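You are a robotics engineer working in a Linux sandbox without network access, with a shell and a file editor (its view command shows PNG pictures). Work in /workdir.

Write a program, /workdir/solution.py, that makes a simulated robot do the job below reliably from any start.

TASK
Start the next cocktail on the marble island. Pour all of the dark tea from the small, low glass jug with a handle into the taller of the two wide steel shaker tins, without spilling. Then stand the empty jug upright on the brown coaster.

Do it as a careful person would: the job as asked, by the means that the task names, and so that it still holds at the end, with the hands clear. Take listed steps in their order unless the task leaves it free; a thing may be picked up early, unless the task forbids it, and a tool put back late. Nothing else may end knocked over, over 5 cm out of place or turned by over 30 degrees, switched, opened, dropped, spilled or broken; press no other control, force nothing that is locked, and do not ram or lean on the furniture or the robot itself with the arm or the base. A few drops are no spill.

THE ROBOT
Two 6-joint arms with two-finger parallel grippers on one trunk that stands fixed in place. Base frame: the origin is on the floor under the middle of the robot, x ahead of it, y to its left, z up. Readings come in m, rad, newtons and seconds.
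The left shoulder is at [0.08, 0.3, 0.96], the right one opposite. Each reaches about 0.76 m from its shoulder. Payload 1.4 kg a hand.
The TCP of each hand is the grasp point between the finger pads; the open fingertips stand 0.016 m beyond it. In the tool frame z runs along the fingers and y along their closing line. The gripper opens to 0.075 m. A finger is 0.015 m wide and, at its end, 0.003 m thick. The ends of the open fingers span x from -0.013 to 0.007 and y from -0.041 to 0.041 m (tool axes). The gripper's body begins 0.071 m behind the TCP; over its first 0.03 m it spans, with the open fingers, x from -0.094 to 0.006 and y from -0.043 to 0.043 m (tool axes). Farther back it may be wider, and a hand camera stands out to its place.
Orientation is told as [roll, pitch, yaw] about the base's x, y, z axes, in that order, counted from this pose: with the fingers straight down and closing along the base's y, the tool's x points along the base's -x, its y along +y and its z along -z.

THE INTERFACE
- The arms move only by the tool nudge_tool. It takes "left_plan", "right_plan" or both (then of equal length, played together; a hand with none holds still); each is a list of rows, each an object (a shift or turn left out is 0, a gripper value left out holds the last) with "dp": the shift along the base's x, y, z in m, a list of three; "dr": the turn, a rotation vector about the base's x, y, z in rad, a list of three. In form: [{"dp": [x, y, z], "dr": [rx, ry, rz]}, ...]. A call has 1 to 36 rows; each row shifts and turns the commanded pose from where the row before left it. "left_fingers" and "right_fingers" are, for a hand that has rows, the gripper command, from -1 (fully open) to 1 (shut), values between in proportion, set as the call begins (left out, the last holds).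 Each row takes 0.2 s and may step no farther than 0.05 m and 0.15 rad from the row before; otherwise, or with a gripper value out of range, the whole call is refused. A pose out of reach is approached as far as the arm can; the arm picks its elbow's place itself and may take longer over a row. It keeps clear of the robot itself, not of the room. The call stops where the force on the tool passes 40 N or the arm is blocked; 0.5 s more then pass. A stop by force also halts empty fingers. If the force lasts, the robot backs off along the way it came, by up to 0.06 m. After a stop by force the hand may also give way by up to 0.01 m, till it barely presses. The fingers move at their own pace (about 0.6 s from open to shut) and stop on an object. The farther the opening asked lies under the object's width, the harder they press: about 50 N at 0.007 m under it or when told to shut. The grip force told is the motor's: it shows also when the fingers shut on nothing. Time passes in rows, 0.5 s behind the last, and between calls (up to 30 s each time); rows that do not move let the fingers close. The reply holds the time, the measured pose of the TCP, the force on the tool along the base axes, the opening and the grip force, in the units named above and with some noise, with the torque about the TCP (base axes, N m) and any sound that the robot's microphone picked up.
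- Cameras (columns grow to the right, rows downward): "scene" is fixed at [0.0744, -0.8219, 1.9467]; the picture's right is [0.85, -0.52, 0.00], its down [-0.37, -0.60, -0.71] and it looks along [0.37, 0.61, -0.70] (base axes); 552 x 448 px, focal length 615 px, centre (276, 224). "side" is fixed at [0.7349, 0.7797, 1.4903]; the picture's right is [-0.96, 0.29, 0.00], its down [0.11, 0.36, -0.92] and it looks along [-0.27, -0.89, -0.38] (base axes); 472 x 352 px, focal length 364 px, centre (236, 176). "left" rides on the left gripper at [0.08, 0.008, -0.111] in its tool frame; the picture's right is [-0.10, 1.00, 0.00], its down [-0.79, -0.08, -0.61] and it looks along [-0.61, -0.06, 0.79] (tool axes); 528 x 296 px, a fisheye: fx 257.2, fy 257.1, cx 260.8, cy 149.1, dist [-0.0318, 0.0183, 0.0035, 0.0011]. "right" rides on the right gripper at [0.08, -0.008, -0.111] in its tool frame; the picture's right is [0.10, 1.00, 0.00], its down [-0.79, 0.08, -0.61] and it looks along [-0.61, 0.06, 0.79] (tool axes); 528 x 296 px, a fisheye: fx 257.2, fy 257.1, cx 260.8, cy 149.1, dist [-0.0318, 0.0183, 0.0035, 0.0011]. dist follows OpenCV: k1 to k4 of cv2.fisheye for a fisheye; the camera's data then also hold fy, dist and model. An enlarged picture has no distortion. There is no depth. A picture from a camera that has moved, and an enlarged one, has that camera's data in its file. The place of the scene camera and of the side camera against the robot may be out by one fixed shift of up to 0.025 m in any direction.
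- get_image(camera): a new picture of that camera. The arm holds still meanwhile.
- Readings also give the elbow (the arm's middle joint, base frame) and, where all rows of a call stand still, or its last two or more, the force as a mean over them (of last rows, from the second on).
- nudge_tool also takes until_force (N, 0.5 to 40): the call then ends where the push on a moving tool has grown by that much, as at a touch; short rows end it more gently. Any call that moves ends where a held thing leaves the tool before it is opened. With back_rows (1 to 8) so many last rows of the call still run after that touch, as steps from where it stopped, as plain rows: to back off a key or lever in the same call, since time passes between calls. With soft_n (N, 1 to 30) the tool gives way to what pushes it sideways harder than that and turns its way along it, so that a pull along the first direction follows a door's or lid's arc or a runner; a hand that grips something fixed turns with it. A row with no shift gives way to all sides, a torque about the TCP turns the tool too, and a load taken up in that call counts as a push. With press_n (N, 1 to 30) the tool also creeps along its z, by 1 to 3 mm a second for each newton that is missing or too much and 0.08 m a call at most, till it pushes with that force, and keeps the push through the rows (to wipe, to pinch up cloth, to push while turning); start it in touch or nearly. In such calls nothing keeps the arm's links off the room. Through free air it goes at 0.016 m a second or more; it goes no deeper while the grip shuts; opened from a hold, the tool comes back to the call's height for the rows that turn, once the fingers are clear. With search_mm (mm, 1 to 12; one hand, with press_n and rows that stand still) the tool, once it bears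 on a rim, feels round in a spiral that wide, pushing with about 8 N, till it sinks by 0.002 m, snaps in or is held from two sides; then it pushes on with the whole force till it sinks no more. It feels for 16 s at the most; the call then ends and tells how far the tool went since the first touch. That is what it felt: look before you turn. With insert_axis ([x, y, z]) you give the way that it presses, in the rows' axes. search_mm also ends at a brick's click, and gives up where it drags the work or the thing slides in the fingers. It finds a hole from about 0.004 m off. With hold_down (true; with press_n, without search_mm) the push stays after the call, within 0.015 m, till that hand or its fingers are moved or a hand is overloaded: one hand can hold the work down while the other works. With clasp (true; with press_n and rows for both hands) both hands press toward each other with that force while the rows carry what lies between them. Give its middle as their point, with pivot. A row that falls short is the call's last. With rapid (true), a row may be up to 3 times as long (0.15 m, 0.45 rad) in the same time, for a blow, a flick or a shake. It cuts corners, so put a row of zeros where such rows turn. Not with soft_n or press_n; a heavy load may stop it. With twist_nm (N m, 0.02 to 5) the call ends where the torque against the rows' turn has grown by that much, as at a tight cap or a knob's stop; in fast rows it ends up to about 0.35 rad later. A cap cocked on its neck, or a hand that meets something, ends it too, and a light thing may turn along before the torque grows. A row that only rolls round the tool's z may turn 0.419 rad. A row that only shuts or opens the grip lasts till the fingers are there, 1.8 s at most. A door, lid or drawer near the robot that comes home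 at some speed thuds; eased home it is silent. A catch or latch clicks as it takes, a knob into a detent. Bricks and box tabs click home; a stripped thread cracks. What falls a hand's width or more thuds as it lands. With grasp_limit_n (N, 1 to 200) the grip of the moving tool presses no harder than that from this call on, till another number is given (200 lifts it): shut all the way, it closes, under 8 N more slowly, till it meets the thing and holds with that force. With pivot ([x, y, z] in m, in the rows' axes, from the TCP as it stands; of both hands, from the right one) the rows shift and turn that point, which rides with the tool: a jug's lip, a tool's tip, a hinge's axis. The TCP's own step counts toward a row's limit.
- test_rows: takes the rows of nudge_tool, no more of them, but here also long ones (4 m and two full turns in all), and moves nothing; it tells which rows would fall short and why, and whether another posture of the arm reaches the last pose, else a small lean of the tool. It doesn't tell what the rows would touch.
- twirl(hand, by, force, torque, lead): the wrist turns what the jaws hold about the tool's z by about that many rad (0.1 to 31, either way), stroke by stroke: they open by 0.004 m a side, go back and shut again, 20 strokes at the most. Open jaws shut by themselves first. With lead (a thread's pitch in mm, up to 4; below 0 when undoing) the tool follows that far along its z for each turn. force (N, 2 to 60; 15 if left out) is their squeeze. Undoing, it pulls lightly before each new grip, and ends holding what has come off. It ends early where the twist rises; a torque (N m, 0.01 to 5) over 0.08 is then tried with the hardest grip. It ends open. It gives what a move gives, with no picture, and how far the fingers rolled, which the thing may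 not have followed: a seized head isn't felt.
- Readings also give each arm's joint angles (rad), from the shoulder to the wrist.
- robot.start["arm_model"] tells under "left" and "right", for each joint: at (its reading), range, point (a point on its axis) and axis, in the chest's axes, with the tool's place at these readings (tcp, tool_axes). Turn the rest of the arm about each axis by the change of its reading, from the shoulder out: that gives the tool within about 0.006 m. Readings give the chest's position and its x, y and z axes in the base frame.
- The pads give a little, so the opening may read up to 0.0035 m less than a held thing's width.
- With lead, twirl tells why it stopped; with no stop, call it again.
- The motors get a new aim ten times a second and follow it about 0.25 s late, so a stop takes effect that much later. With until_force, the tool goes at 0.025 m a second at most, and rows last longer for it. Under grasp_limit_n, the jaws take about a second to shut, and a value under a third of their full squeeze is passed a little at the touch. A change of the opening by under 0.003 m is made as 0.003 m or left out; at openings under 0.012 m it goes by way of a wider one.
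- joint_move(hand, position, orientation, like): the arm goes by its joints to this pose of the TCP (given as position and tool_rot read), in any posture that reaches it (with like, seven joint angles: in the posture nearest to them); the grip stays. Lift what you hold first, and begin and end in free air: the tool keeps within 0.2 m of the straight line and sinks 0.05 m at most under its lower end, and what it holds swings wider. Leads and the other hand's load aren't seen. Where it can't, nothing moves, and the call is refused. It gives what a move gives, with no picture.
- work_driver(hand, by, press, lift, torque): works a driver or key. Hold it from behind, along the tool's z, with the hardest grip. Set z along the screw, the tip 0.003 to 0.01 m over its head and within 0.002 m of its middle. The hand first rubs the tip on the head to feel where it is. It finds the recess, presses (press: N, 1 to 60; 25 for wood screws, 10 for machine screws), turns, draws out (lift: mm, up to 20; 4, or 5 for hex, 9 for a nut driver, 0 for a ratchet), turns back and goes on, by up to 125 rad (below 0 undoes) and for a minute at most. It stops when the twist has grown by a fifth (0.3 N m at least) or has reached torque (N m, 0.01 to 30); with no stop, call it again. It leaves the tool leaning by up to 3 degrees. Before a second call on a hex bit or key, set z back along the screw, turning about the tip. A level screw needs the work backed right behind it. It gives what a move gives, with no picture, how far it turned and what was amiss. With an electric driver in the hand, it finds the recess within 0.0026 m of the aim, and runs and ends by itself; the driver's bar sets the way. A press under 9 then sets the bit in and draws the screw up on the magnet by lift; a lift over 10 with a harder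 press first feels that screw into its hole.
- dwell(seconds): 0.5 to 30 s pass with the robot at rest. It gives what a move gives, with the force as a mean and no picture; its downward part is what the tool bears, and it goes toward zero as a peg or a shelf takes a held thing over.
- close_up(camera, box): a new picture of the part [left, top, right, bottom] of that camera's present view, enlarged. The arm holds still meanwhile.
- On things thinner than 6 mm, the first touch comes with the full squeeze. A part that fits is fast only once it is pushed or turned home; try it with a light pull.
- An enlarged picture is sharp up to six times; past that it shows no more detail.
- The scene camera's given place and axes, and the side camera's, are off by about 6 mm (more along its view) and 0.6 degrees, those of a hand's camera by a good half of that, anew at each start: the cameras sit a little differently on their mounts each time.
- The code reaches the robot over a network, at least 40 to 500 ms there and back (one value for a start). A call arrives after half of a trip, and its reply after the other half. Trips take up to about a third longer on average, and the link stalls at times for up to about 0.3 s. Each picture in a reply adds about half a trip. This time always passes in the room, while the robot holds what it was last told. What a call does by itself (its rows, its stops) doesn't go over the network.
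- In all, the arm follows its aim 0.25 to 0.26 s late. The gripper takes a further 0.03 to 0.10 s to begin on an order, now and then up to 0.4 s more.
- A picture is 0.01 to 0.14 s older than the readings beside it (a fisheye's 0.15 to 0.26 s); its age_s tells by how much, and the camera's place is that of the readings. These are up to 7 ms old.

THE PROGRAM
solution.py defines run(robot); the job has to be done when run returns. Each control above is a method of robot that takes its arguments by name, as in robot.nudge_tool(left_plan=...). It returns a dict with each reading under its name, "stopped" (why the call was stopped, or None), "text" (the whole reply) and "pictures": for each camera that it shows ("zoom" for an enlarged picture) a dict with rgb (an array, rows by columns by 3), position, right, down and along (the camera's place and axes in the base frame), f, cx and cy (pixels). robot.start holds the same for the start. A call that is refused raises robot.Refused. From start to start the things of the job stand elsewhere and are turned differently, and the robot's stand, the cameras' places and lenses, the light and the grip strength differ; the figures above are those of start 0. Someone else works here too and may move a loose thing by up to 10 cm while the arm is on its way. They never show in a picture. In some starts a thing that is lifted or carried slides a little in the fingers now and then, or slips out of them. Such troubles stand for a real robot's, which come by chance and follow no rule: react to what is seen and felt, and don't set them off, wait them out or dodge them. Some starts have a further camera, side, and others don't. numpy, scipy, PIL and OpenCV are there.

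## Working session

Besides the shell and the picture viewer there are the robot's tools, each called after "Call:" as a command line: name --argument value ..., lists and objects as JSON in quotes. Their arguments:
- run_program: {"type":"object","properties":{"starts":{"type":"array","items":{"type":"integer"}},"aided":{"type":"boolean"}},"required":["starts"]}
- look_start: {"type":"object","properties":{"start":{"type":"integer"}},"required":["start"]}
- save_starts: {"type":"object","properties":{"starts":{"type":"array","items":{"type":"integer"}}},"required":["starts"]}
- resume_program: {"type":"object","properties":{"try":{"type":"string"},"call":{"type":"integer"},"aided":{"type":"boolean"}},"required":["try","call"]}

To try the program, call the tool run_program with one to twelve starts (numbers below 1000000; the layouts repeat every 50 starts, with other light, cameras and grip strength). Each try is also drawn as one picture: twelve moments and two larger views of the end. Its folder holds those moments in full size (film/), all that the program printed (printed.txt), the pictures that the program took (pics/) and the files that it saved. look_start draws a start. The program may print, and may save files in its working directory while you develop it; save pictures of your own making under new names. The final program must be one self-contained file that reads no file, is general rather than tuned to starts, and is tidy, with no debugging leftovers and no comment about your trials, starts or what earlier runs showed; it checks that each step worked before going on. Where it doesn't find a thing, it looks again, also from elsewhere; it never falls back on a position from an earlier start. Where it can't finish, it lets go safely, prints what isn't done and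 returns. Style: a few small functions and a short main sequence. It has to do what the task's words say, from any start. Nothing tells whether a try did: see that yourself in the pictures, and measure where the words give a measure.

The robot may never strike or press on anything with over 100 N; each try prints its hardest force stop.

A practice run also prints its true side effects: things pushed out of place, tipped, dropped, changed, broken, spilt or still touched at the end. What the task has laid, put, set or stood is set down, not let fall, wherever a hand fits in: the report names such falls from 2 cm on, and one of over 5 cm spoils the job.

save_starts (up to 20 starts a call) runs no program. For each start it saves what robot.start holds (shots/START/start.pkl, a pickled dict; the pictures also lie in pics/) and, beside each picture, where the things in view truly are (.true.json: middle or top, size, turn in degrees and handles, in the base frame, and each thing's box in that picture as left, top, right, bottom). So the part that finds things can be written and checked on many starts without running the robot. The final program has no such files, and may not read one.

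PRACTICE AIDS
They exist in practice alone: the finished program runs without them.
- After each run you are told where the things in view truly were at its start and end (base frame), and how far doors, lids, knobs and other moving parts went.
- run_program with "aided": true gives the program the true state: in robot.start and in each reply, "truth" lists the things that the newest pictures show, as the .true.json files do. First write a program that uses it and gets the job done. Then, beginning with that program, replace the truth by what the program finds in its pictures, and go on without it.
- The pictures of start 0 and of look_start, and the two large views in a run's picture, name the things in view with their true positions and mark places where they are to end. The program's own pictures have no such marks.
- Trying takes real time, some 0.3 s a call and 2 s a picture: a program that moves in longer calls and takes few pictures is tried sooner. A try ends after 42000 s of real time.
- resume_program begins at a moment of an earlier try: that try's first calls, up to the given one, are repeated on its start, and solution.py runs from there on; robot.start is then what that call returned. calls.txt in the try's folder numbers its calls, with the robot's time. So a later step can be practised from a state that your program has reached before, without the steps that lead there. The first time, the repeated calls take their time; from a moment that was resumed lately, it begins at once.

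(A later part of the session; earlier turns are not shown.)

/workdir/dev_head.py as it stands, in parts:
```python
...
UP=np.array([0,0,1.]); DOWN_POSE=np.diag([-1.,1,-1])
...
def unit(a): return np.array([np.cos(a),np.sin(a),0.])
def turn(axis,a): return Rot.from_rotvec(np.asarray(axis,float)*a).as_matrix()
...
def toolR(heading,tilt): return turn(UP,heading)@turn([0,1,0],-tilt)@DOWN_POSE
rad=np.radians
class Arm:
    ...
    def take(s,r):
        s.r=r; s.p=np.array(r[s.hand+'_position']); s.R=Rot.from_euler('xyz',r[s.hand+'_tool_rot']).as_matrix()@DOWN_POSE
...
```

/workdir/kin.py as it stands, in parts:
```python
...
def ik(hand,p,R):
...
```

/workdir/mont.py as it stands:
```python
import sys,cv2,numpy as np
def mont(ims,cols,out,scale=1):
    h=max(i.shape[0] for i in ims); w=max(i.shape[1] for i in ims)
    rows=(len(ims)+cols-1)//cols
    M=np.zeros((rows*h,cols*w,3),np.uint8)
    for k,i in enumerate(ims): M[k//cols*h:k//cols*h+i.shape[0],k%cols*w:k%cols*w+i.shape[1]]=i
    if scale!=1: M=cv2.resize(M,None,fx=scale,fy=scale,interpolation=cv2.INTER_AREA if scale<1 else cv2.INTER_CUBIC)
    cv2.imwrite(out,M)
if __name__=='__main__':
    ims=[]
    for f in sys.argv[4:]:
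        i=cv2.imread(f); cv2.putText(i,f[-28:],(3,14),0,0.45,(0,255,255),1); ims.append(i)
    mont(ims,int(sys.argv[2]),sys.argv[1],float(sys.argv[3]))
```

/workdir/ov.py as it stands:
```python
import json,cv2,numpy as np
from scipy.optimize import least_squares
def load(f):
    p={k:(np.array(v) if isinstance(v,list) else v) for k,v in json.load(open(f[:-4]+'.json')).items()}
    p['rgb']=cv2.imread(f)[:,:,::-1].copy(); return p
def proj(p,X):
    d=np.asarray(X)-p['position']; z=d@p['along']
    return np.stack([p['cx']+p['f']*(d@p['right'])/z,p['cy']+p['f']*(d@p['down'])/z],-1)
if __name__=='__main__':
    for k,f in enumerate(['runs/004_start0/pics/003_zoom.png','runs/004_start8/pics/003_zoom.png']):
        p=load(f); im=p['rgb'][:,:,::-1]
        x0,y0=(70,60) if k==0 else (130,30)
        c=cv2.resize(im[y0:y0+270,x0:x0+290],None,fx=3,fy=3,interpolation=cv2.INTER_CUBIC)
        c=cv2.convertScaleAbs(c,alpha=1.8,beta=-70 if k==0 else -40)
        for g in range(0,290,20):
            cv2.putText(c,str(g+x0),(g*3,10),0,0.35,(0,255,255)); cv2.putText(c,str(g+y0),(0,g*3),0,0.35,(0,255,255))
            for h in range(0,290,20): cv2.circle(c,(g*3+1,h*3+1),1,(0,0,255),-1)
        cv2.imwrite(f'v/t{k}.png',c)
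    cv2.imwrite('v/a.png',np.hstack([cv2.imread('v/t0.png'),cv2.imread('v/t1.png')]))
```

View /workdir/v/a.png

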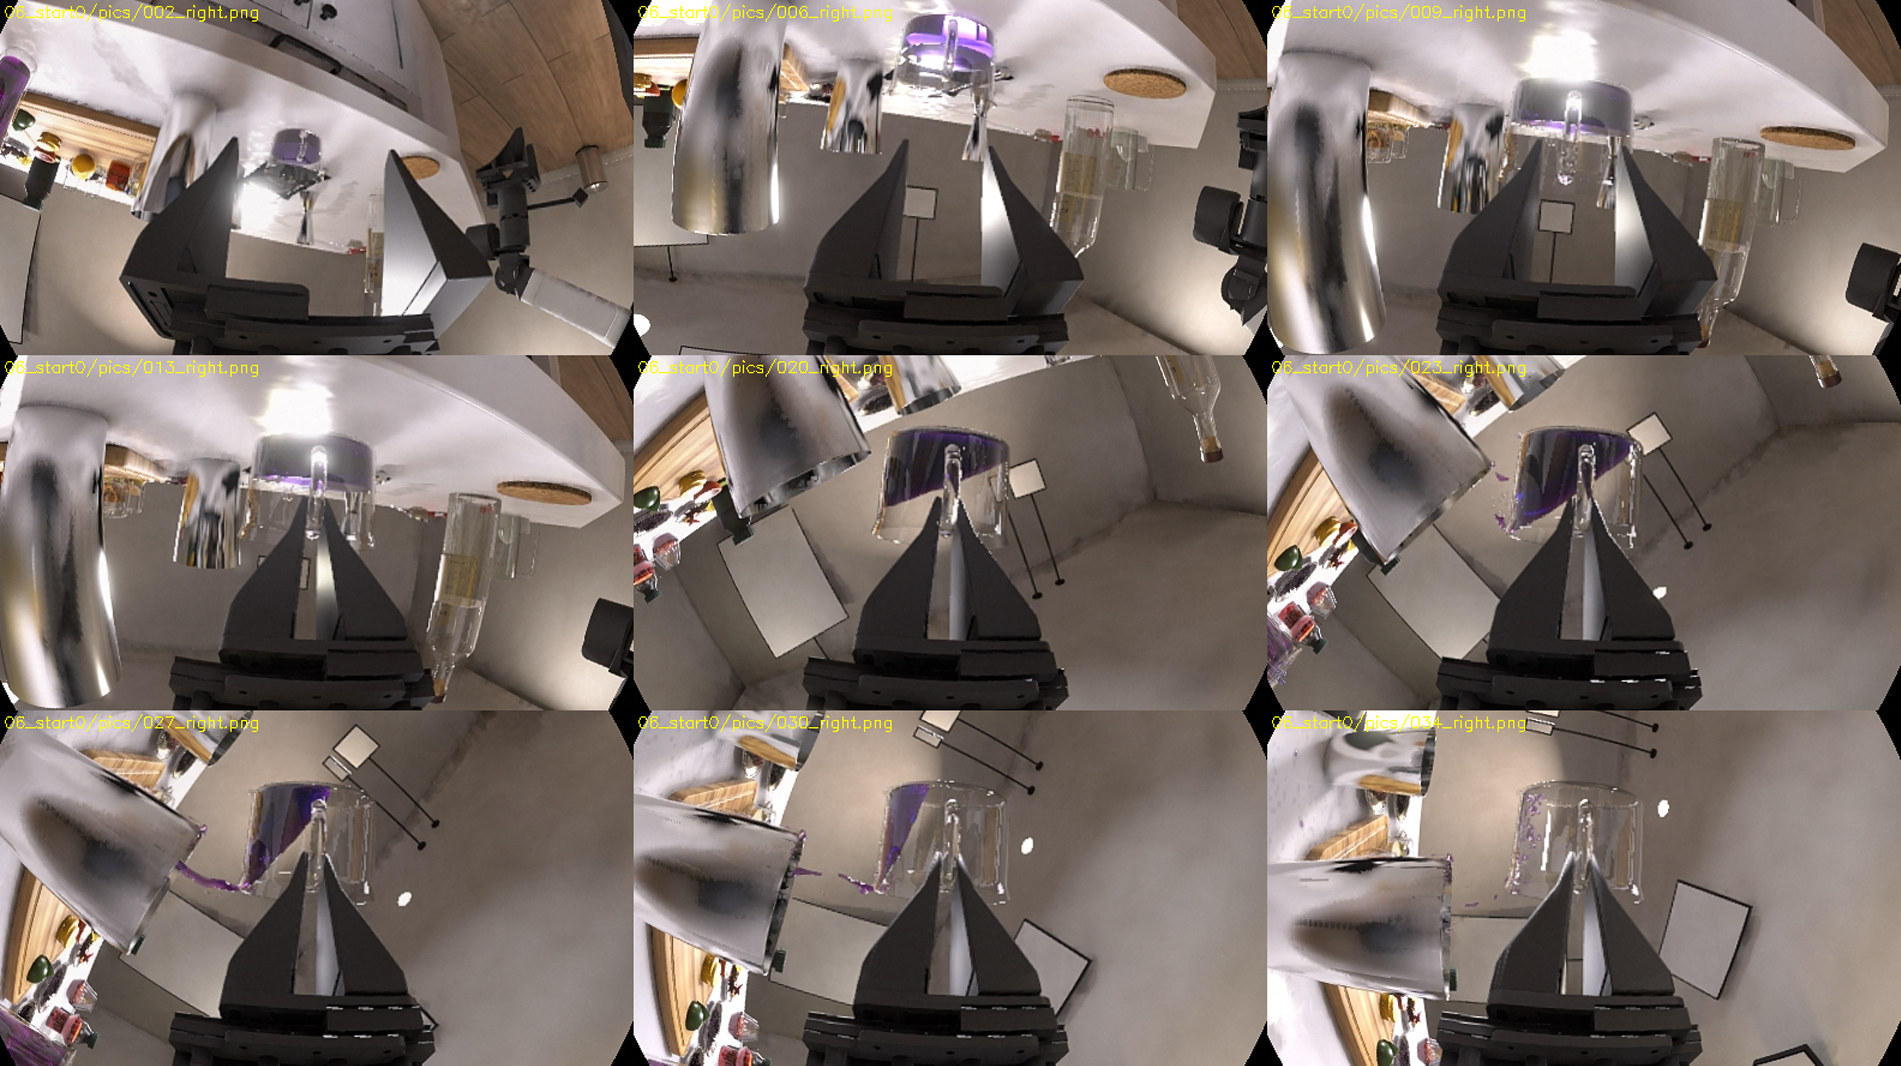

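View /workdir/runs/006_start0/film.png

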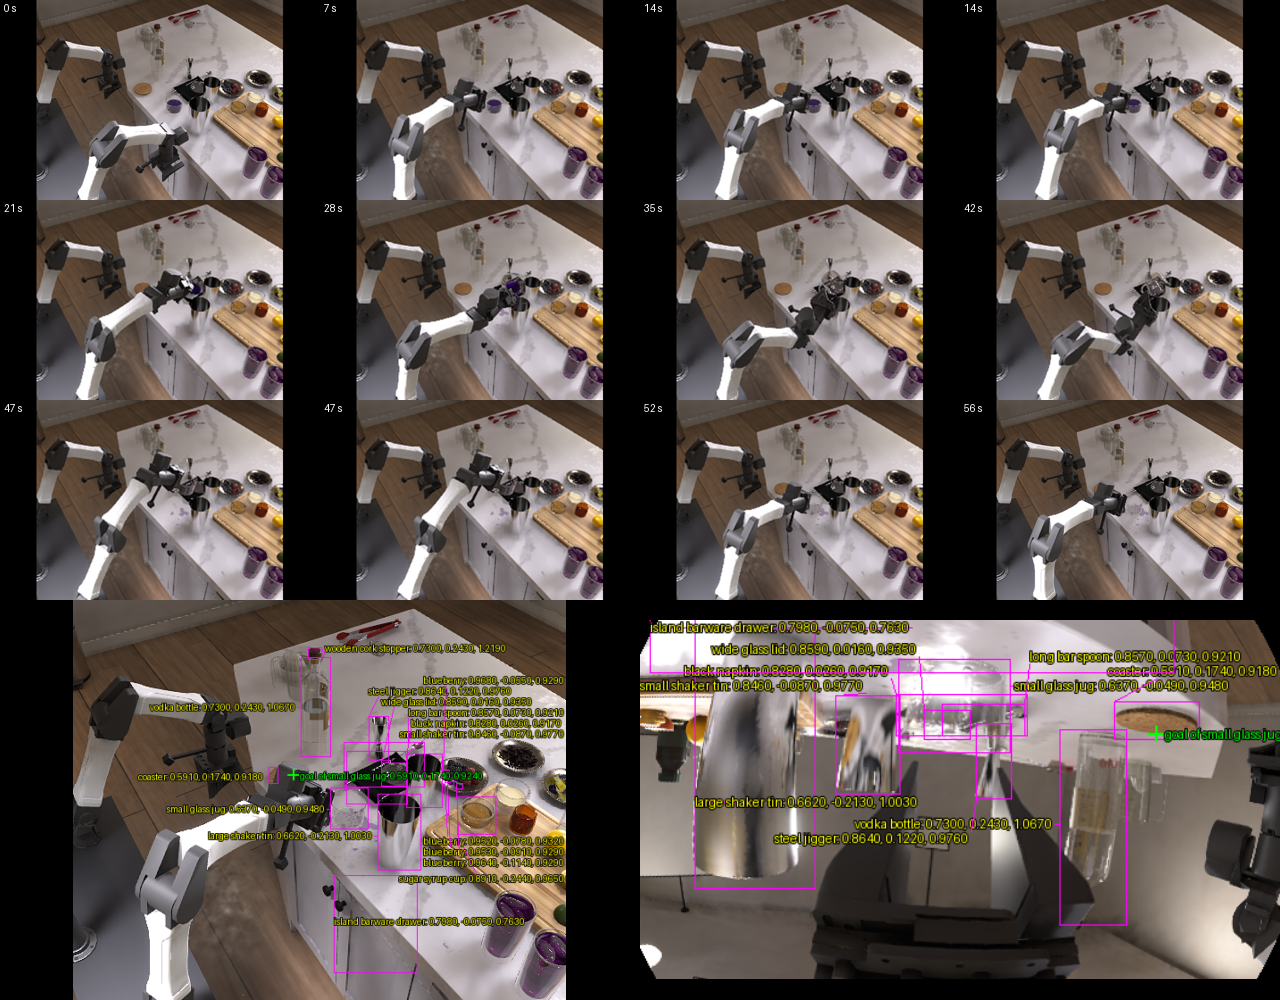

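```bash
cd /workdir; sed -n '/^def ik/,/^def slack/p' kin.py | head -n -1 >> dev_head.py; cat > e3.py <<'E'
def run(robot):
    a=Arm(robot,'right'); log=[]
    def mv(p,R,step=0.025,astep=0.1,tag=''):
        rows=a.rows([(p,R)],step,astep); a.take(robot.nudge_tool(right_plan=rows))
        qc=ik('right',a.cp,a.cR)[0]; qm=ik('right',a.p,a.R)[0]
        log.append((tag,qc,qm,a.cp.copy(),a.p.copy(),a.r['time_s'],a.r['right_joint angles']))
    mv([0.30,-0.3,0.9],a.R); mv([0.33,-0.3,0.98],a.R); mv([0.38,-0.18,1.10],toolR(rad(30),rad(30)))
    p=np.array([0.50,0.06,1.10]); R=toolR(rad(30),rad(65)); mv(p,R)
    for k in range(2): mv(p,R,tag='still')
    for name,d in (('z',UP),('r',unit(rad(35))),('t',unit(rad(125)))):
        for s in (1,2,3,4,3,2,1,0,-1,-2,-3,-2,-1,0): mv(p+0.01*s*d,R,tag=name+str(s))
    for s in (0.04,-0.04,0.04,0): mv(p+s*UP,R,step=0.004,tag='slow')
    for s in (0.04,-0.04,0.04,0): mv(p+s*UP,R,step=0.04,tag='fast')
    for s in (0.3,0.6,0.3,0): mv(p,turn(R[:,2],s)@R,tag='roll')
    pickle.dump(log,open('fric.pkl','wb'))
E
cat dev_head.py e3.py > solution.py
```

```text
(no output)
```

Call:
run_program --starts '[0,2]'

```text
start 0: the program ran to its end; ended at 76 s after 60 calls; force stops 0; side effects: none; picture: runs/007_start0/film.png
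truly, at the start (base frame, m): small glass jug middle [0.638, -0.047, 0.948], turned 21.0 degrees; large shaker tin middle [0.662, -0.213, 1.003], turned -32.0 degrees; coaster middle [0.591, 0.174, 0.918], turned 6.0 degrees; vodka bottle middle [0.73, 0.243, 1.067], turned 82.0 degrees; tall cocktail glass middle [0.7, -0.523, 0.994], turned 90.0 degrees; ice cube middle [0.685, -0.517, 1.054], turned 71.0 degrees; ice cube middle [0.715, -0.514, 1.055], turned -56.0 degrees
truly, at the end (base frame, m): small glass jug middle [0.638, -0.047, 0.948], turned 21.0 degrees; large shaker tin middle [0.662, -0.213, 1.003], turned -32.0 degrees; coaster middle [0.591, 0.174, 0.918], turned 6.0 degrees; vodka bottle middle [0.73, 0.243, 1.067], turned 82.0 degrees; wooden cork stopper middle [0.73, 0.243, 1.219], turned 82.0 degrees; long bar spoon middle [0.857, 0.073, 0.921], turned -175.0 degrees; black napkin middle [0.828, 0.026, 0.917], its own corners [[0.921, -0.04, 0.916], [0.922, -0.034, 0.917], [0.914, -0.036, 0.918], [0.914, -0.034, 0.919]], 26% lying open; steel jigger middle [0.864, 0.122, 0.976], turned 90.0 degrees; small shaker tin middle [0.846, -0.087, 0.977], turned 90.0 degrees; wide glass lid middle [0.859, 0.016, 0.935], turned 90.0 degrees
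truly, parts that move: island barware drawer slides from 0 (shut) to 400 (open) mm: 0 at the start, 0 to 0 on the way, 0 at the end

start 2: the program ran to its end; ended at 66 s after 60 calls; force stops 0; side effects: none; picture: runs/007_start2/film.png
truly, at the start (base frame, m): small glass jug middle [0.652, -0.06, 0.948], turned 163.0 degrees; large shaker tin middle [0.687, -0.225, 1.003], turned -7.0 degrees; coaster middle [0.569, 0.15, 0.918], turned 170.0 degrees; vodka bottle middle [0.73, 0.293, 1.067], turned 82.0 degrees; tall cocktail glass middle [0.7, -0.473, 0.994], turned 90.0 degrees; ice cube middle [0.685, -0.467, 1.054], turned 71.0 degrees; ice cube middle [0.715, -0.464, 1.055], turned -56.0 degrees; tall cocktail glass middle [0.696, -0.572, 0.994], turned 90.0 degrees
truly, at the end (base frame, m): small glass jug middle [0.652, -0.06, 0.948], turned 163.0 degrees; large shaker tin middle [0.687, -0.225, 1.003], turned -7.0 degrees; coaster middle [0.569, 0.15, 0.918], turned 170.0 degrees; vodka bottle middle [0.73, 0.293, 1.067], turned 82.0 degrees; wooden cork stopper middle [0.73, 0.293, 1.219], turned 82.0 degrees; long bar spoon middle [0.857, 0.123, 0.921], turned -175.0 degrees; black napkin middle [0.828, 0.076, 0.917], its own corners [[0.921, 0.01, 0.916], [0.922, 0.016, 0.917], [0.914, 0.014, 0.918], [0.914, 0.016, 0.919]], 26% lying open; small shaker tin middle [0.846, -0.037, 0.977], turned 90.0 degrees; wide glass lid middle [0.859, 0.066, 0.935], turned 90.0 degrees; steel jigger middle [0.864, 0.172, 0.976], turned 90.0 degrees
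truly, parts that move: island barware drawer slides from 0 (shut) to 400 (open) mm: 0 at the start, 0 to 0 on the way, 0 at the end
```

```bash
cd /workdir; python3 - <<'E'
import pickle,numpy as np
np.set_printoptions(precision=0,suppress=True,linewidth=200)
A=pickle.load(open('runs/007_start0/fric.pkl','rb'));B=pickle.load(open('runs/007_start2/fric.pkl','rb'))
f=lambda v:' '.join(f'{x:4.0f}' for x in v)
for k,(a,b) in enumerate(zip(A,B)):
    if 34<k<48: continue
    print(f'{a[0]:5s} dq',f(1000*(a[1]-A[k-1][1])),'| cmd-q',f(1000*(a[1]-a[2])),'| dp',f(1000*(a[4]-a[3])),'|| cmd-q',f(1000*(b[1]-b[2])),'| dp',f(1000*(b[4]-b[3])))
E
```

```text
      dq -735 -297  783  644  195 -102 | cmd-q   -1  -12    3    8   -0   -3 | dp    2    0   -2 || cmd-q   -3   -7   -0    3    0   -3 | dp    0    1   -2
      dq   -0   62 -394  332    0    2 | cmd-q   -3    7   -8    3   -0   -3 | dp   -1    1    0 || cmd-q   -3   13  -16    6   -0   -3 | dp   -3    1   -0
      dq  335 -116 -322  -82   91 -155 | cmd-q    5   -1  -16   -6    5   -7 | dp   -2   -3   -6 || cmd-q    9   -7   -9   -4    2   -4 | dp   -0   -3   -5
      dq  401  351  -67 -894 -286  255 | cmd-q    5   10   -7  -15   -8    1 | dp   -2   -4   -1 || cmd-q    2   19  -23    1   -4    1 | dp   -3   -4    0
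still dq    0    0    0    0    0    0 | cmd-q    5   10   -7  -15   -8    1 | dp   -2   -4   -1 || cmd-q    2   19  -23    1   -4    1 | dp   -3   -3    0
still dq    0    0    0    0    0    0 | cmd-q    5   10   -6  -15   -8    1 | dp   -2   -4   -1 || cmd-q    2   19  -23    1   -4    1 | dp   -3   -3    0
z1    dq    0    8  -52   44    0    0 | cmd-q    6    6   -3    3   -9    2 | dp    1   -2    3 || cmd-q    1   19  -27   20   -3   -0 | dp   -2   -2    2
z2    dq    0   10  -55   45    0    0 | cmd-q    5    7   -3    2   -9    2 | dp    0   -2    3 || cmd-q    3   22  -34   25   -6    1 | dp   -2   -2    2
z3    dq    0   13  -60   47    0    0 | cmd-q    5    8   -1    0   -7    1 | dp    0   -2    4 || cmd-q    2   22  -33   22   -4   -0 | dp   -2   -2    2
z4    dq    0   16  -65   49    0    0 | cmd-q    5    7   -4    1   -8    2 | dp    0   -2    2 || cmd-q    2   25  -40   29   -4    0 | dp   -2   -2    2
z3    dq    0  -16   65  -49    0    0 | cmd-q    5   -5    7  -12   -9    2 | dp    1   -1   -2 || cmd-q    2   10   -9    6   -5    1 | dp   -1   -1    3
z2    dq    0  -13   60  -47    0    0 | cmd-q    4  -17   13  -18   -8    1 | dp    2   -0   -7 || cmd-q    1   -2  -10    4   -3    0 | dp    0   -0   -5
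z1    dq    0  -10   55  -45    0    0 | cmd-q    3  -16   10  -14   -5    1 | dp    2    0   -8 || cmd-q    1   -6  -10    3   -3    0 | dp    0    0   -7
z0    dq    0   -8   52  -44    0    0 | cmd-q    3  -15    9  -16   -5    1 | dp    1   -0   -8 || cmd-q    1   -4  -14    5   -5    1 | dp   -0   -0   -8
z-1   dq    0   -6   48  -42    0    0 | cmd-q    3  -16    9  -13   -5    1 | dp    1    0   -7 || cmd-q    1   -7   -5    2   -5    1 | dp    0    1   -6
z-2   dq    0   -4   45  -41    0    0 | cmd-q    3  -13   10  -17   -6    1 | dp    1   -1   -6 || cmd-q   -0   -6   -6    3   -2   -0 | dp    0    1   -5
z-3   dq    0   -2   43  -41    0    0 | cmd-q    2  -13   11  -20   -4    0 | dp    0   -0   -6 || cmd-q    1   -5   -8    1   -3    1 | dp   -0   -0   -6
z-2   dq    0    2  -43   41    0    0 | cmd-q    2   -9   -8   -0   -4    0 | dp    0   -0   -9 || cmd-q   -0   -5  -23   12   -2   -0 | dp   -1   -0  -11
z-1   dq    0    4  -45   41    0    0 | cmd-q    3   -6   -2   -0   -4    1 | dp    1   -0   -4 || cmd-q    1   -1  -25   16   -5    1 | dp   -1   -0   -9
z0    dq    0    6  -48   42    0    0 | cmd-q    2   -2    0   -4   -6    1 | dp    0   -0   -2 || cmd-q    2    5  -30   23   -5    1 | dp    0   -1   -6
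r1    dq   -3   44  -64   19    2   -1 | cmd-q   -0    8    2   -1   -2   -0 | dp   -1   -0    5 || cmd-q    1   26  -30   25   -3   -0 | dp   -2   -2    6
r2    dq   -3   46  -69   22    2   -1 | cmd-q    0   11   -9    6   -0   -2 | dp   -1   -1    4 || cmd-q   -1   21  -30   20    1   -1 | dp   -2   -2    2
r3    dq   -3   49  -75   25    2   -1 | cmd-q   -1   20  -26   15    1   -3 | dp   -3   -1    3 || cmd-q   -3   28  -39   25    2   -3 | dp   -4   -2    4
r4    dq   -2   52  -83   30    2   -1 | cmd-q   -4   25  -36   23    4   -4 | dp   -4   -0    4 || cmd-q   -2   26  -39   26    2   -3 | dp   -3   -1    3
r3    dq    2  -52   83  -30   -2    1 | cmd-q   -2  -12  -12    6    1   -3 | dp    0    2  -11 || cmd-q   -2  -10  -13    9    3   -3 | dp    1    1  -10
r2    dq    3  -49   75  -25   -2    1 | cmd-q   -0   -9   -1    0   -0   -2 | dp    1    1   -5 || cmd-q    1   -4  -12    6   -0   -1 | dp    1   -0   -7
r1    dq    3  -46   69  -22   -2    1 | cmd-q    2  -11   -1   -1   -4   -0 | dp    1    1   -7 || cmd-q    2   -7   -8    3   -3   -0 | dp    1   -0   -7
r0    dq    3  -44   64  -19   -2    1 | cmd-q    3  -10    1   -3   -4    0 | dp    1    0   -6 || cmd-q    2  -10   -5    4   -2    0 | dp    2    0   -7
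r-1   dq    3  -43   59  -16   -3    1 | cmd-q    6  -10    1   -2  -10    3 | dp    2   -1   -6 || cmd-q    4   -5  -11    4   -6    2 | dp    1   -1   -7
r-2   dq    3  -42   56  -14   -3    1 | cmd-q    5  -11    3   -4   -9    4 | dp    2   -0   -5 || cmd-q    3  -11   -4    3   -4    2 | dp    2    0   -7
r-3   dq    3  -41   53  -12   -3    1 | cmd-q    6  -11    2   -1   -9    5 | dp    3   -0   -5 || cmd-q    3   -7   -1   -2   -7    5 | dp    1    0   -5
r-2   dq   -3   41  -53   12    3   -1 | cmd-q    5   16  -13    8   -6    4 | dp   -1   -3    4 || cmd-q   -2   21  -25   11   -1    3 | dp   -4   -2    2
r-1   dq   -3   42  -56   14    3   -1 | cmd-q    3   15  -20   13   -2    2 | dp   -1   -3    2 || cmd-q   -1   16  -21   16   -2    2 | dp   -2   -1    2
r0    dq   -3   43  -59   16    3   -1 | cmd-q    1   18  -24   16   -0    1 | dp   -2   -2    3 || cmd-q   -2   20  -30   24    2    1 | dp   -3   -1    2
t1    dq   23    6   -9    5  -20   10 | cmd-q    9   16  -14   11   -9    6 | dp    1   -4    4 || cmd-q    3   17  -19   16   -4    6 | dp   -0   -3    4
slow  dq    0   47 -232  185    0    0 | cmd-q    3   16  -24   17   -5    5 | dp   -1   -2    2 || cmd-q    1   21  -30   22   -5    6 | dp   -2   -2    3
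slow  dq    0  -59  408 -349    0    0 | cmd-q    2   -8    1   -7   -5    4 | dp    0   -0   -5 || cmd-q    1   -7   -4    2   -4    6 | dp    0    0   -5
slow  dq    0   59 -408  349    0    0 | cmd-q    3   17  -23   18   -5    5 | dp   -1   -2    2 || cmd-q    1   15  -22   19   -4    6 | dp   -1   -1    3
slow  dq    0  -47  232 -185    0    0 | cmd-q    3  -11    1   -2   -5    4 | dp    2    0   -6 || cmd-q    1   -9   -4    1   -2    5 | dp    1    0   -7
fast  dq    0   47 -232  185    0    0 | cmd-q    3   25  -26   24   -7    5 | dp   -1   -2    7 || cmd-q    3   18  -17   19   -6    6 | dp   -1   -2    6
fast  dq    0  -59  408 -349    0    0 | cmd-q   -1  -10   -3    4   -0    2 | dp    0    1   -6 || cmd-q    0  -14   12   -7   -2    5 | dp    2    1   -4
fast  dq    0   59 -408  349    0    0 | cmd-q    3    7   -1    8   -5    4 | dp    0   -1    5 || cmd-q    1   22  -19   17   -6    7 | dp   -2   -2    7
fast  dq    0  -47  232 -185    0    0 | cmd-q    0  -30   25  -17   -2    3 | dp    3    3   -9 || cmd-q   -1  -20    4   -6   -3    6 | dp    1    2  -11
roll  dq  -29  -16   30  -16   26  287 | cmd-q   -5  -15   10   -8    7    8 | dp    0    2   -6 || cmd-q   -7  -10   -3   -1   13    8 | dp   -1    2   -7
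roll  dq  -26  -22   51  -31   24  289 | cmd-q   -3  -15   12  -13    2    5 | dp    0    2   -6 || cmd-q   -7  -11    1   -3   11    7 | dp   -0    2   -6
roll  dq   26   22  -51   31  -24 -289 | cmd-q    5    8  -13    1   -4  -12 | dp   -1   -3   -1 || cmd-q    3   10  -14    6   -3   -4 | dp   -1   -2    1
roll  dq   29   16  -30   16  -26 -287 | cmd-q    4   14  -14    7   -3   -6 | dp   -1   -3    3 || cmd-q    0   13  -11    7    1   -5 | dp   -2   -1    4
```

```bash
cd /workdir
python3 - <<'E'
from ov import *
from mont import mont
ims=[]
for i in (0,5,20,37,29,14):
    p=load(f'shots/{i}/pics/000_scene.png')
    xs=np.arange(0.35,0.95,0.0015); ys=np.arange(0.5,-0.45,-0.0015)
    X=np.stack(np.broadcast_arrays(xs[::-1,None],ys[None,:],0.915),-1); uv=proj(p,X).astype(np.float32)
    im=cv2.remap(p['rgb'][:,:,::-1],uv[...,0],uv[...,1],cv2.INTER_LINEAR).copy()
    for x in np.arange(0.4,0.9,0.05):
        r=int((xs[-1]-x)/0.0015); cv2.line(im,(0,r),(20,r),(0,255,255)); cv2.line(im,(300,r),(310,r),(0,255,255)); cv2.putText(im,f'{x:.2f}',(22,r+4),0,0.4,(0,255,255))
    cv2.putText(im,str(i),(300,15),0,0.6,(0,0,255),2); ims.append(im)
mont(ims,3,'v/a.png')
E
```

```text
(no output)
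```

View /workdir/v/a.png

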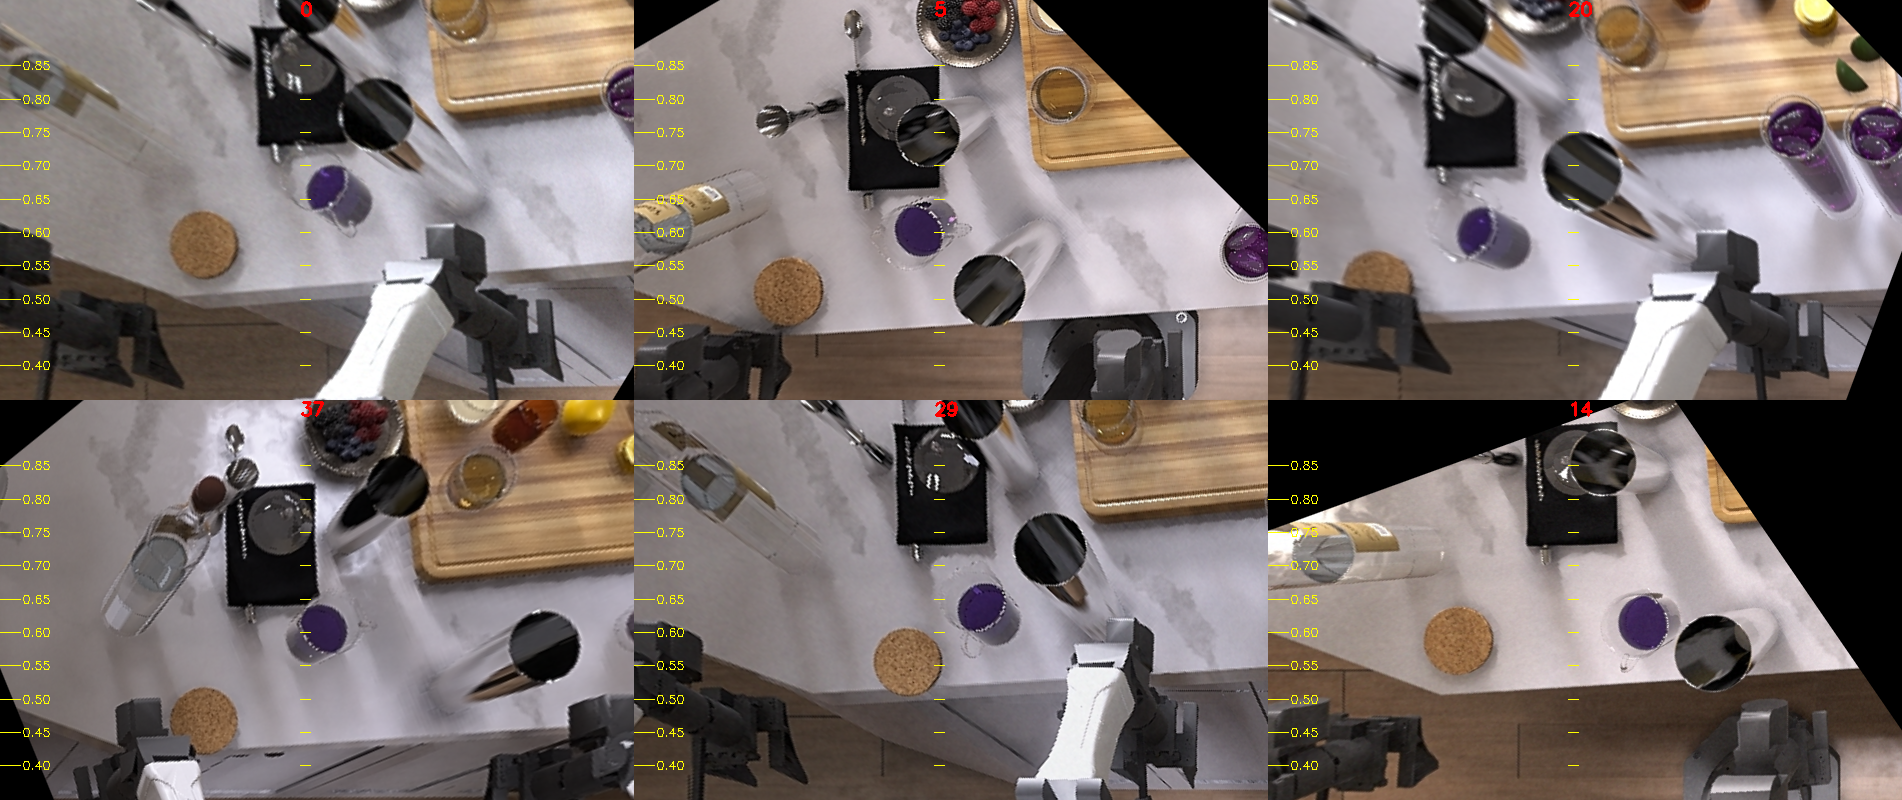

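```bash
cd /workdir; mkdir -p src; cat > src/a_geom.py <<'E'
"""Pour the tea from the glass jug into the tall shaker tin, then stand the jug on the coaster.

The jug is wider than the gripper opens, so it is held by its handle and tipped sideways. If the
handle does not face the pouring hand, the jug is first turned on the counter. Poses are 4x4
matrices in the base frame; a thing's origin is the middle of its foot, and the jug's x axis points
from the handle to the spout.
"""
from itertools import product

import cv2
import numpy as np
from scipy.spatial.transform import Rotation

UP = np.array([0.0, 0.0, 1.0])
COUNTER_Z = 0.915
JUG_RIM, JUG_WALL, JUG_HEIGHT = 0.046, 0.041, 0.066
TIN_RIM, TIN_HEIGHT = 0.0465, 0.175
COASTER_RADIUS, COASTER_HEIGHT = 0.05, 0.006
SHOULDER = {"left": np.array([0.06, 0.3, 0.96]), "right": np.array([0.06, -0.3, 0.96])}
CLEARANCE = 0.015


class Trouble(Exception):
    """A step did not work and cannot be put right."""


# ---------------------------------------------------------------- poses

def frame(position=(0, 0, 0), rotvec=(0, 0, 0)):
    """Pose (or stack of poses) from a position and a rotation vector."""
    position, rotvec = np.broadcast_arrays(np.asarray(position, float), np.asarray(rotvec, float))
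    stack = position.shape[:-1]
    pose = np.zeros(stack + (4, 4))
    pose[..., :3, :3] = Rotation.from_rotvec(rotvec.reshape(-1, 3).copy()).as_matrix().reshape(stack + (3, 3))
    pose[..., :3, 3], pose[..., 3, 3] = position, 1
    return pose


def level(angle):
    """Horizontal unit vector(s) at this angle from the x axis."""
    return np.stack([np.cos(angle), np.sin(angle), np.zeros_like(angle, float)], -1)


def upright(position, yaw=0.0):
    return frame(position, np.multiply.outer(yaw, UP))


def tool(position, heading, tilt):
    """Hand pose with the fingers raised by tilt from straight down, towards the heading."""
    return upright(position, heading) @ frame(rotvec=(0, np.pi - tilt, 0))


def shifted(pose, by):
    return frame(by) @ pose


def apply(pose, points):
    return points @ pose[..., :3, :3].swapaxes(-1, -2) + pose[..., None, :3, 3]


def place_of(pose):
    return pose[..., :3, 3]


def angle_of(vector):
    return np.arctan2(vector[..., 1], vector[..., 0])


def yaw_of(pose):
    return angle_of(pose[..., :3, 0])


def wrap(angle):
    return (angle + np.pi) % (2 * np.pi) - np.pi


def apart(a, b):
    """Horizontal distance between two poses."""
    return np.linalg.norm((place_of(a) - place_of(b))[..., :2], axis=-1)


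def step_between(a, b):
    """Shift and turn (base axes) that lead from pose a to pose b."""
    turn = b[..., :3, :3] @ a[..., :3, :3].swapaxes(-1, -2)
    return place_of(b) - place_of(a), Rotation.from_matrix(turn).as_rotvec()


def along(waypoints, at):
    """Poses on the straight legs through the waypoints, at these fractional indices."""
    waypoints = np.asarray(waypoints)
    leg = np.minimum(np.asarray(at).astype(int), len(waypoints) - 2)
    shift, turn = step_between(waypoints[leg], waypoints[leg + 1])
    part = (at - leg)[:, None]
    poses = frame(rotvec=part * turn) @ waypoints[leg]
    poses[:, :3, 3] = place_of(waypoints[leg]) + part * shift
    return poses


# ---------------------------------------------------------------- reach and clearance

HANDLE_GRIP = tool((-0.059, 0, 0.044), 0.0, np.radians(60))
HAND_BALLS = np.array([
    [-0.003, 0, 0.0, 0.02], [-0.02, 0, -0.035, 0.035], [-0.02, 0, -0.075, 0.05], [-0.065, 0, -0.07, 0.05],
    [-0.044, 0, -0.125, 0.04], [-0.044, 0, -0.17, 0.05], [0.08, 0, -0.111, 0.018], [0.04, 0, -0.115, 0.012]])
JUG_POINTS = np.concatenate([radius * level(np.linspace(0, 2 * np.pi, 16, endpoint=False)) + height * UP
                             for radius, height in ((JUG_WALL, 0), (JUG_WALL, 0.03), (JUG_RIM, JUG_HEIGHT))])


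def wall_grip(angle, side):
    """Pinch on the jug's wall at this angle from the spout, the jug to the right (1) or left (-1)."""
    return tool(JUG_WALL * level(angle) + 0.061 * UP, angle - side * np.pi / 2, np.radians(60))


def arm_slack(name, poses):
    """Reach to spare in m (0.1 m for each rad to a joint's end), and balls round the forearm."""
    upper, fore, link = 0.264, 0.2522, 0.0737
    wrist = place_of(poses) - 0.044 * poses[..., :3, 0] - 0.167 * poses[..., :3, 2] - SHOULDER[name]
    out = level(angle_of(wrist))
    across = np.cross(UP, out)
    fingers, camera_side = poses[..., :3, 2], poses[..., :3, 0]
    pitch = np.arctan2((fingers * out).sum(-1), fingers[..., 2]) % (2 * np.pi)
    sway = np.arcsin(np.clip((fingers * across).sum(-1), -1, 1))
    forward = (wrist * out).sum(-1) - 0.02 - link * np.sin(pitch)
    height = wrist[..., 2] - link * np.cos(pitch)
    span = np.hypot(forward, height)
    bend = np.arccos(np.clip((span ** 2 - upper ** 2 - fore ** 2) / (2 * upper * fore), -1, 1))
    lean = np.arctan2(forward, height) - np.arctan2(fore * np.sin(bend), upper + fore * np.cos(bend))
    unrolled = np.cos(pitch)[..., None] * out - np.sin(pitch)[..., None] * UP
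    roll = np.arccos(np.clip((camera_side * unrolled).sum(-1), -1, 1))
    joints = np.minimum.reduce([1.536 - abs(pitch - lean - bend - 0.24), 1.536 - abs(sway), 2.059 - roll, 2.8 - bend])
    back = np.array([0.0, 0.07, 0.14])
    forearm = (SHOULDER[name] + (0.02 + forward[..., None] - back * np.sin(lean + bend)[..., None])[..., None] * out[..., None, :]
               + (height[..., None] - back * np.cos(lean + bend)[..., None])[..., None] * UP)
    return np.minimum(upper + fore - span, 0.1 * joints), forearm


def gap_to(posts, points, radii=0.0):
    """Least distance from balls to upright cylinders (x, y, radius, top)."""
    gap = np.full(points.shape[:-2], np.inf)
    for x, y, radius, top in posts:
        beside, above = np.hypot(points[..., 0] - x, points[..., 1] - y) - radius, points[..., 2] - top
        distance = np.hypot(np.maximum(beside, 0), np.maximum(above, 0)) + np.minimum(np.maximum(beside, above), 0)
        gap = np.minimum(gap, (distance - radii).min(-1))
    return gap


def margin(name, poses, posts):
    """How safely the arm takes these poses, in m: below 0 it falls short or comes too near a post."""
    slack, forearm = arm_slack(name, poses)
    gap = np.minimum(gap_to(posts, apply(poses, HAND_BALLS[:, :3]), HAND_BALLS[:, 3]), gap_to(posts, forearm, 0.04))
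    return np.minimum(slack - 0.004, gap - CLEARANCE)


def path_margin(name, waypoints, posts, grip=None):
    """The same for a whole path, with the jug in the hand if a grip is given."""
    poses = along(waypoints, np.linspace(0, len(waypoints) - 1, 10 * len(waypoints))[2:])
    least = margin(name, poses, posts).min()
    if grip is not None:
        least = min(least, gap_to(posts, apply(poses @ np.linalg.inv(grip), JUG_POINTS)).min() - 0.008)
    return least


# ---------------------------------------------------------------- plans

POUR_TILTS = np.radians(np.arange(0, 121, 10.0))
LIP_HEIGHTS = np.array([0.085, 0.083, 0.078, 0.071, 0.062, 0.052, 0.041, 0.032, 0.026, 0.023, 0.023, 0.023, 0.023])


def pour_poses(tin, headings, swings, short, ahead=0.0):
    """Jug poses that tip it to its right with the lip over the tin's middle.

    The heading and the lip's place on the rim (its swing towards the spout) each run from a first
    to a last value; short draws the lip towards the arm while the jug is still high.
    """
    part = np.linspace(0, 1, len(POUR_TILTS))
    heading = headings[0] + part * (headings[1] - headings[0])
    lip_angle = swings[0] + part * (swings[1] - swings[0]) - np.pi / 2
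    outward = level(heading + lip_angle)
    inward = -level(angle_of(place_of(tin) - SHOULDER["right"]))
    pulled = short * np.interp(POUR_TILTS, np.radians([0, 25, 60, 90]), [3, 1, 1, 0])
    lip = place_of(tin) + np.outer(TIN_HEIGHT + LIP_HEIGHTS, UP) + np.outer(pulled, inward) + ahead * outward
    tipped = frame(lip, POUR_TILTS[:, None] * np.cross(UP, outward))
    return tipped @ upright((0, 0, 0), heading) @ frame(-JUG_RIM * level(lip_angle) - JUG_HEIGHT * UP)


def plan_pour(tin, grip, posts):
    """The settings of pour_poses that leave the right arm most to spare, and their margin."""
    radial = angle_of(place_of(tin) - SHOULDER["right"])
    headings = radial + np.radians([-35, -20, -10, 0, 15])
    options = list(product(product(headings, headings), product(np.radians([-35, -20]), np.radians([-15, -5, 5])),
                           (0.0, 0.008, 0.016)))
    margins = margin("right", np.array([pour_poses(tin, *option) for option in options]) @ grip, posts).min(-1)
    strain = np.array([0.4 * short + 0.003 * abs(h[1] - h[0]) - 0.002 * s[0] for h, s, short in options])
    best = np.argmax(np.minimum(margins, 0.015) - strain)
    return options[best], margins[best]


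def lifted(name, pose, height=0.025):
    """The pose raised, and drawn in a little since the arm reaches less far higher up."""
    return shifted(pose, height * (UP - 0.5 * level(angle_of(place_of(pose) - SHOULDER[name]))))


def hold_margin(name, jugs, grip, posts):
    """Margin for holding the jug where it stands and just above."""
    poses = jugs @ grip
    return np.minimum(margin(name, poses, posts), margin(name, lifted(name, poses, 0.04), posts))


def free_spots(jug, tin, coaster):
    """Places near the jug, in the strip between tin and coaster, where it can stand and be turned."""
    x, y, z = place_of(jug)
    nearest = min(x, place_of(coaster)[0] + 0.03)
    spots = upright([(u, y + v, z) for u in np.linspace(nearest, x, 4) for v in np.arange(-0.08, 0.081, 0.02)])
    free = (apart(spots, tin) > 0.15) & (apart(spots, coaster) > 0.115)
    between = (place_of(spots)[:, 1] > place_of(tin)[1]) & (place_of(spots)[:, 1] < place_of(coaster)[1])
    return np.concatenate([place_of(spots[free & between]), [place_of(jug)]])


def plan_turn(jug, spots, posts, taker):
    """The hand, grip and new pose for one move of the jug that turns its handle towards the taker."""
    grips = [HANDLE_GRIP] + [wall_grip(sign * angle, side) for angle in np.radians(np.arange(35, 136, 10.0))
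                             for sign in (1, -1) for side in (1, -1)]
    yaws = np.radians(np.arange(-180, 180, 6.0))
    goals = upright(np.repeat(spots, len(yaws), 0), np.tile(yaws, len(spots)))
    askew = abs(wrap(yaw_of(goals) - angle_of(place_of(goals) - SHOULDER[taker])))
    ready = hold_margin(taker, goals, HANDLE_GRIP, posts)
    worth = np.minimum(ready, 0.03) - 0.1 * np.maximum(askew - 0.2, 0) - 0.05 * apart(goals, jug)
    worth -= 0.002 * abs(wrap(yaw_of(goals) - yaw_of(jug)))
    options = []
    for name, grip in product(SHOULDER, grips):
        at_pick = hold_margin(name, jug, grip, posts)
        if at_pick > 0:
            least = np.minimum(hold_margin(name, goals, grip, posts), at_pick)
            score = np.where(least > 0, worth + np.minimum(least, 0.02) + 0.01 * (grip is HANDLE_GRIP), -np.inf)
            options += [(score[k], name, grip, goals[k]) for k in np.argsort(-score)[:5] if least[k] > 0]
    for _, name, grip, goal in sorted(options, key=lambda option: -option[0]):
        if path_margin(name, [lifted(name, jug @ grip), lifted(name, goal @ grip)], posts, grip) > -0.003:
            return name, grip, goal
    raise Trouble("no hand can get hold of the jug")


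def plan_landing(name, coaster, grip, posts):
    """The jug's pose on the coaster that this arm reaches best, and its margin."""
    radial = angle_of(place_of(coaster) - SHOULDER[name])
    turn, short = np.array(list(product(np.radians(np.arange(-40, 41, 5.0)), (0.0, 0.005)))).T
    jugs = upright(place_of(coaster) + COASTER_HEIGHT * UP - np.outer(short, level(radial)), radial + turn)
    margins = hold_margin(name, jugs, grip, posts)
    best = np.argmax(np.minimum(margins, 0.02) - 0.8 * short - 0.002 * abs(turn))
    return jugs[best], margins[best]
E
cat > tplan.py <<'E'
exec(open('src/a_geom.py').read())
import json,glob,time
def truth(i):
    T={}
    for f in glob.glob(f'shots/{i}/pics/*.true.json'):
        for t in json.load(open(f))['things']: T[t['name']]=t
    P=lambda n:np.array([*T[n]['centre'][:2],0.915]); y=np.radians(T['small glass jug']['yaw'])
    return upright(P('small glass jug')+0.01*level(y),y),upright(P('large shaker tin')),upright(P('coaster')),upright(P('vodka bottle'))
if __name__=='__main__':
  for i in range(40):
    t0=time.time()
    jug,tin,co,bo=truth(i); posts=[(*place_of(tin)[:2],TIN_RIM,1.09),(*place_of(bo)[:2],0.04,1.24)]
    o=f'{i:2d} yaw {np.degrees(yaw_of(jug)):4.0f}'
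    for k in range(5):
        m=hold_margin('right',jug,HANDLE_GRIP,posts)
        if m>0.004: break
        try: n,g,jug=plan_turn(jug,free_spots(jug,tin,co),posts,'right')
        except Trouble as e: o+=' TROUBLE'; break
        o+=f" {n[0]}{'H' if g is HANDLE_GRIP else 'W'}>{np.degrees(yaw_of(jug)):.0f}"
    opt,pm=plan_pour(tin,HANDLE_GRIP,posts)
    lm=plan_landing('right',co,HANDLE_GRIP,posts)[1]; ll=plan_landing('left',co,HANDLE_GRIP,posts)[1]
    print(f'{o:38s} hold {m*1000:3.0f} pour {pm*1000:3.0f}',np.degrees(opt[0]).round(),np.degrees(opt[1]).round(),opt[2],f'land {lm*1000:.0f} {ll*1000:.0f} t={time.time()-t0:.1f}')
E
python3 tplan.py
```

```text
 0 yaw   21                            hold  57 pour   8 [  8. -27.] [-20.  -5.] 0.0 land 37 98 t=0.1
 1 yaw   59                            hold  16 pour   9 [-34. -34.] [-20.  -5.] 0.0 land 68 73 t=0.0
 2 yaw  163 rW>90 rW>30                hold  72 pour   9 [  7. -28.] [-20.  -5.] 0.008 land 67 91 t=0.2
 3 yaw   43                            hold  31 pour   9 [ -9. -24.] [-20.  -5.] 0.0 land 19 76 t=0.0
 4 yaw   94 lW>48                      hold  38 pour   9 [ 22. -13.] [-20.  -5.] 0.008 land -10 85 t=0.1
 5 yaw   90 rW>42                      hold  34 pour   9 [  6. -19.] [-20.  -5.] 0.0 land 36 72 t=0.1
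 6 yaw  -18 lH>24                      hold  78 pour   9 [ 16. -19.] [-20.  -5.] 0.016 land 7 104 t=0.1
 7 yaw  -90 lW>24                      hold  75 pour   9 [-11. -26.] [-20.  -5.] 0.0 land 21 74 t=0.2
 8 yaw   90 lW>36                      hold  39 pour   9 [ -1. -16.] [-20.  -5.] 0.0 land 101 54 t=0.1
 9 yaw   87 lW>42                      hold  36 pour   9 [ 11. -14.] [-20.  -5.] 0.0 land 1 82 t=0.1
10 yaw  -37 lH>18                      hold  80 pour   9 [  2. -23.] [-20.  -5.] 0.0 land 66 74 t=0.2
11 yaw  -47 lH>18                      hold  78 pour   9 [  1. -24.] [-20.  -5.] 0.0 land 96 83 t=0.1
12 yaw   90 rW>36                      hold  55 pour   9 [-14. -29.] [-20.  -5.] 0.0 land 111 76 t=0.1
13 yaw  -79 lW>18                      hold 106 pour   9 [ -6. -21.] [-20.  -5.] 0.0 land 32 74 t=0.1
14 yaw  -20                            hold  71 pour   9 [-15. -30.] [-20.  -5.] 0.0 land 22 99 t=0.0
15 yaw   -4                            hold  55 pour   9 [ -6. -21.] [-20.  -5.] 0.0 land 69 82 t=0.0
16 yaw   27                            hold 108 pour   9 [ 19. -31.] [-20.  -5.] 0.0 land -0 94 t=0.0
17 yaw  -48 lH>18                      hold  97 pour   9 [-14. -29.] [-20.  -5.] 0.0 land 30 74 t=0.1
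18 yaw   90 lW>42                      hold  41 pour   9 [ -7. -22.] [-20.  -5.] 0.0 land 79 74 t=0.1
19 yaw  -19                            hold  37 pour   9 [ 16. -19.] [-20.  -5.] 0.0 land 49 65 t=0.0
20 yaw  178 lW>48                      hold  52 pour   9 [ -3. -18.] [-20.  -5.] 0.0 land -5 62 t=0.2
21 yaw  126 lW>36                      hold  37 pour   9 [ -5. -20.] [-20.  -5.] 0.0 land 85 51 t=0.1
22 yaw   90 rW>36                      hold  39 pour   9 [ 11. -24.] [-20.  -5.] 0.008 land 4 99 t=0.1
23 yaw  115 rW>42                      hold  31 pour   9 [ 12. -23.] [-20.  -5.] 0.008 land -54 98 t=0.1
24 yaw  -79 lH>18                      hold  69 pour   9 [ 15. -20.] [-20.  -5.] 0.008 land 47 97 t=0.1
25 yaw   90 rW>36                      hold  24 pour   9 [-12. -27.] [-20.  -5.] 0.0 land 50 111 t=0.1
26 yaw   -1                            hold  49 pour   9 [ -2. -17.] [-20.  -5.] 0.0 land 90 77 t=0.1
27 yaw   90 lW>36                      hold  35 pour   9 [  9. -16.] [-20.  -5.] 0.0 land 29 71 t=0.1
28 yaw    4                            hold  73 pour   9 [ 13. -12.] [-20.  -5.] 0.0 land 13 66 t=0.1
29 yaw  -17                            hold  61 pour   9 [ -1. -26.] [-20.  -5.] 0.0 land 115 100 t=0.1
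30 yaw  176 lW>72                      hold  30 pour   9 [ 34. -16.] [-20.  -5.] 0.0 land 30 69 t=0.1
31 yaw   49                            hold  86 pour   9 [ -2. -27.] [-20.  -5.] 0.0 land 46 78 t=0.0
32 yaw  -79 lH>24                      hold  53 pour   9 [ 22. -13.] [-20.  -5.] 0.008 land -10 75 t=0.1
33 yaw  -46 lH>18                      hold  98 pour   9 [ 14. -21.] [-20.  -5.] 0.016 land -11 89 t=0.1
34 yaw    1                            hold  92 pour   9 [-18. -33.] [-20.  -5.] 0.0 land 43 80 t=0.1
35 yaw    3                            hold  76 pour   9 [ -6. -21.] [-20.  -5.] 0.0 land 17 71 t=0.1
36 yaw  178 lW>60                      hold  85 pour   9 [  3. -22.] [-20.  -5.] 0.0 land 31 67 t=0.2
37 yaw   90 rW>36                      hold  31 pour   9 [-22. -22.] [-20.  -5.] 0.0 land 114 53 t=0.1
38 yaw -171 lW>96 lW>42                hold  98 pour   9 [-13. -28.] [-20.  -5.] 0.0 land 118 79 t=0.2
39 yaw   90 lW>48                      hold  28 pour   9 [ 19. -16.] [-20.  -5.] 0.0 land 46 85 t=0.1
```

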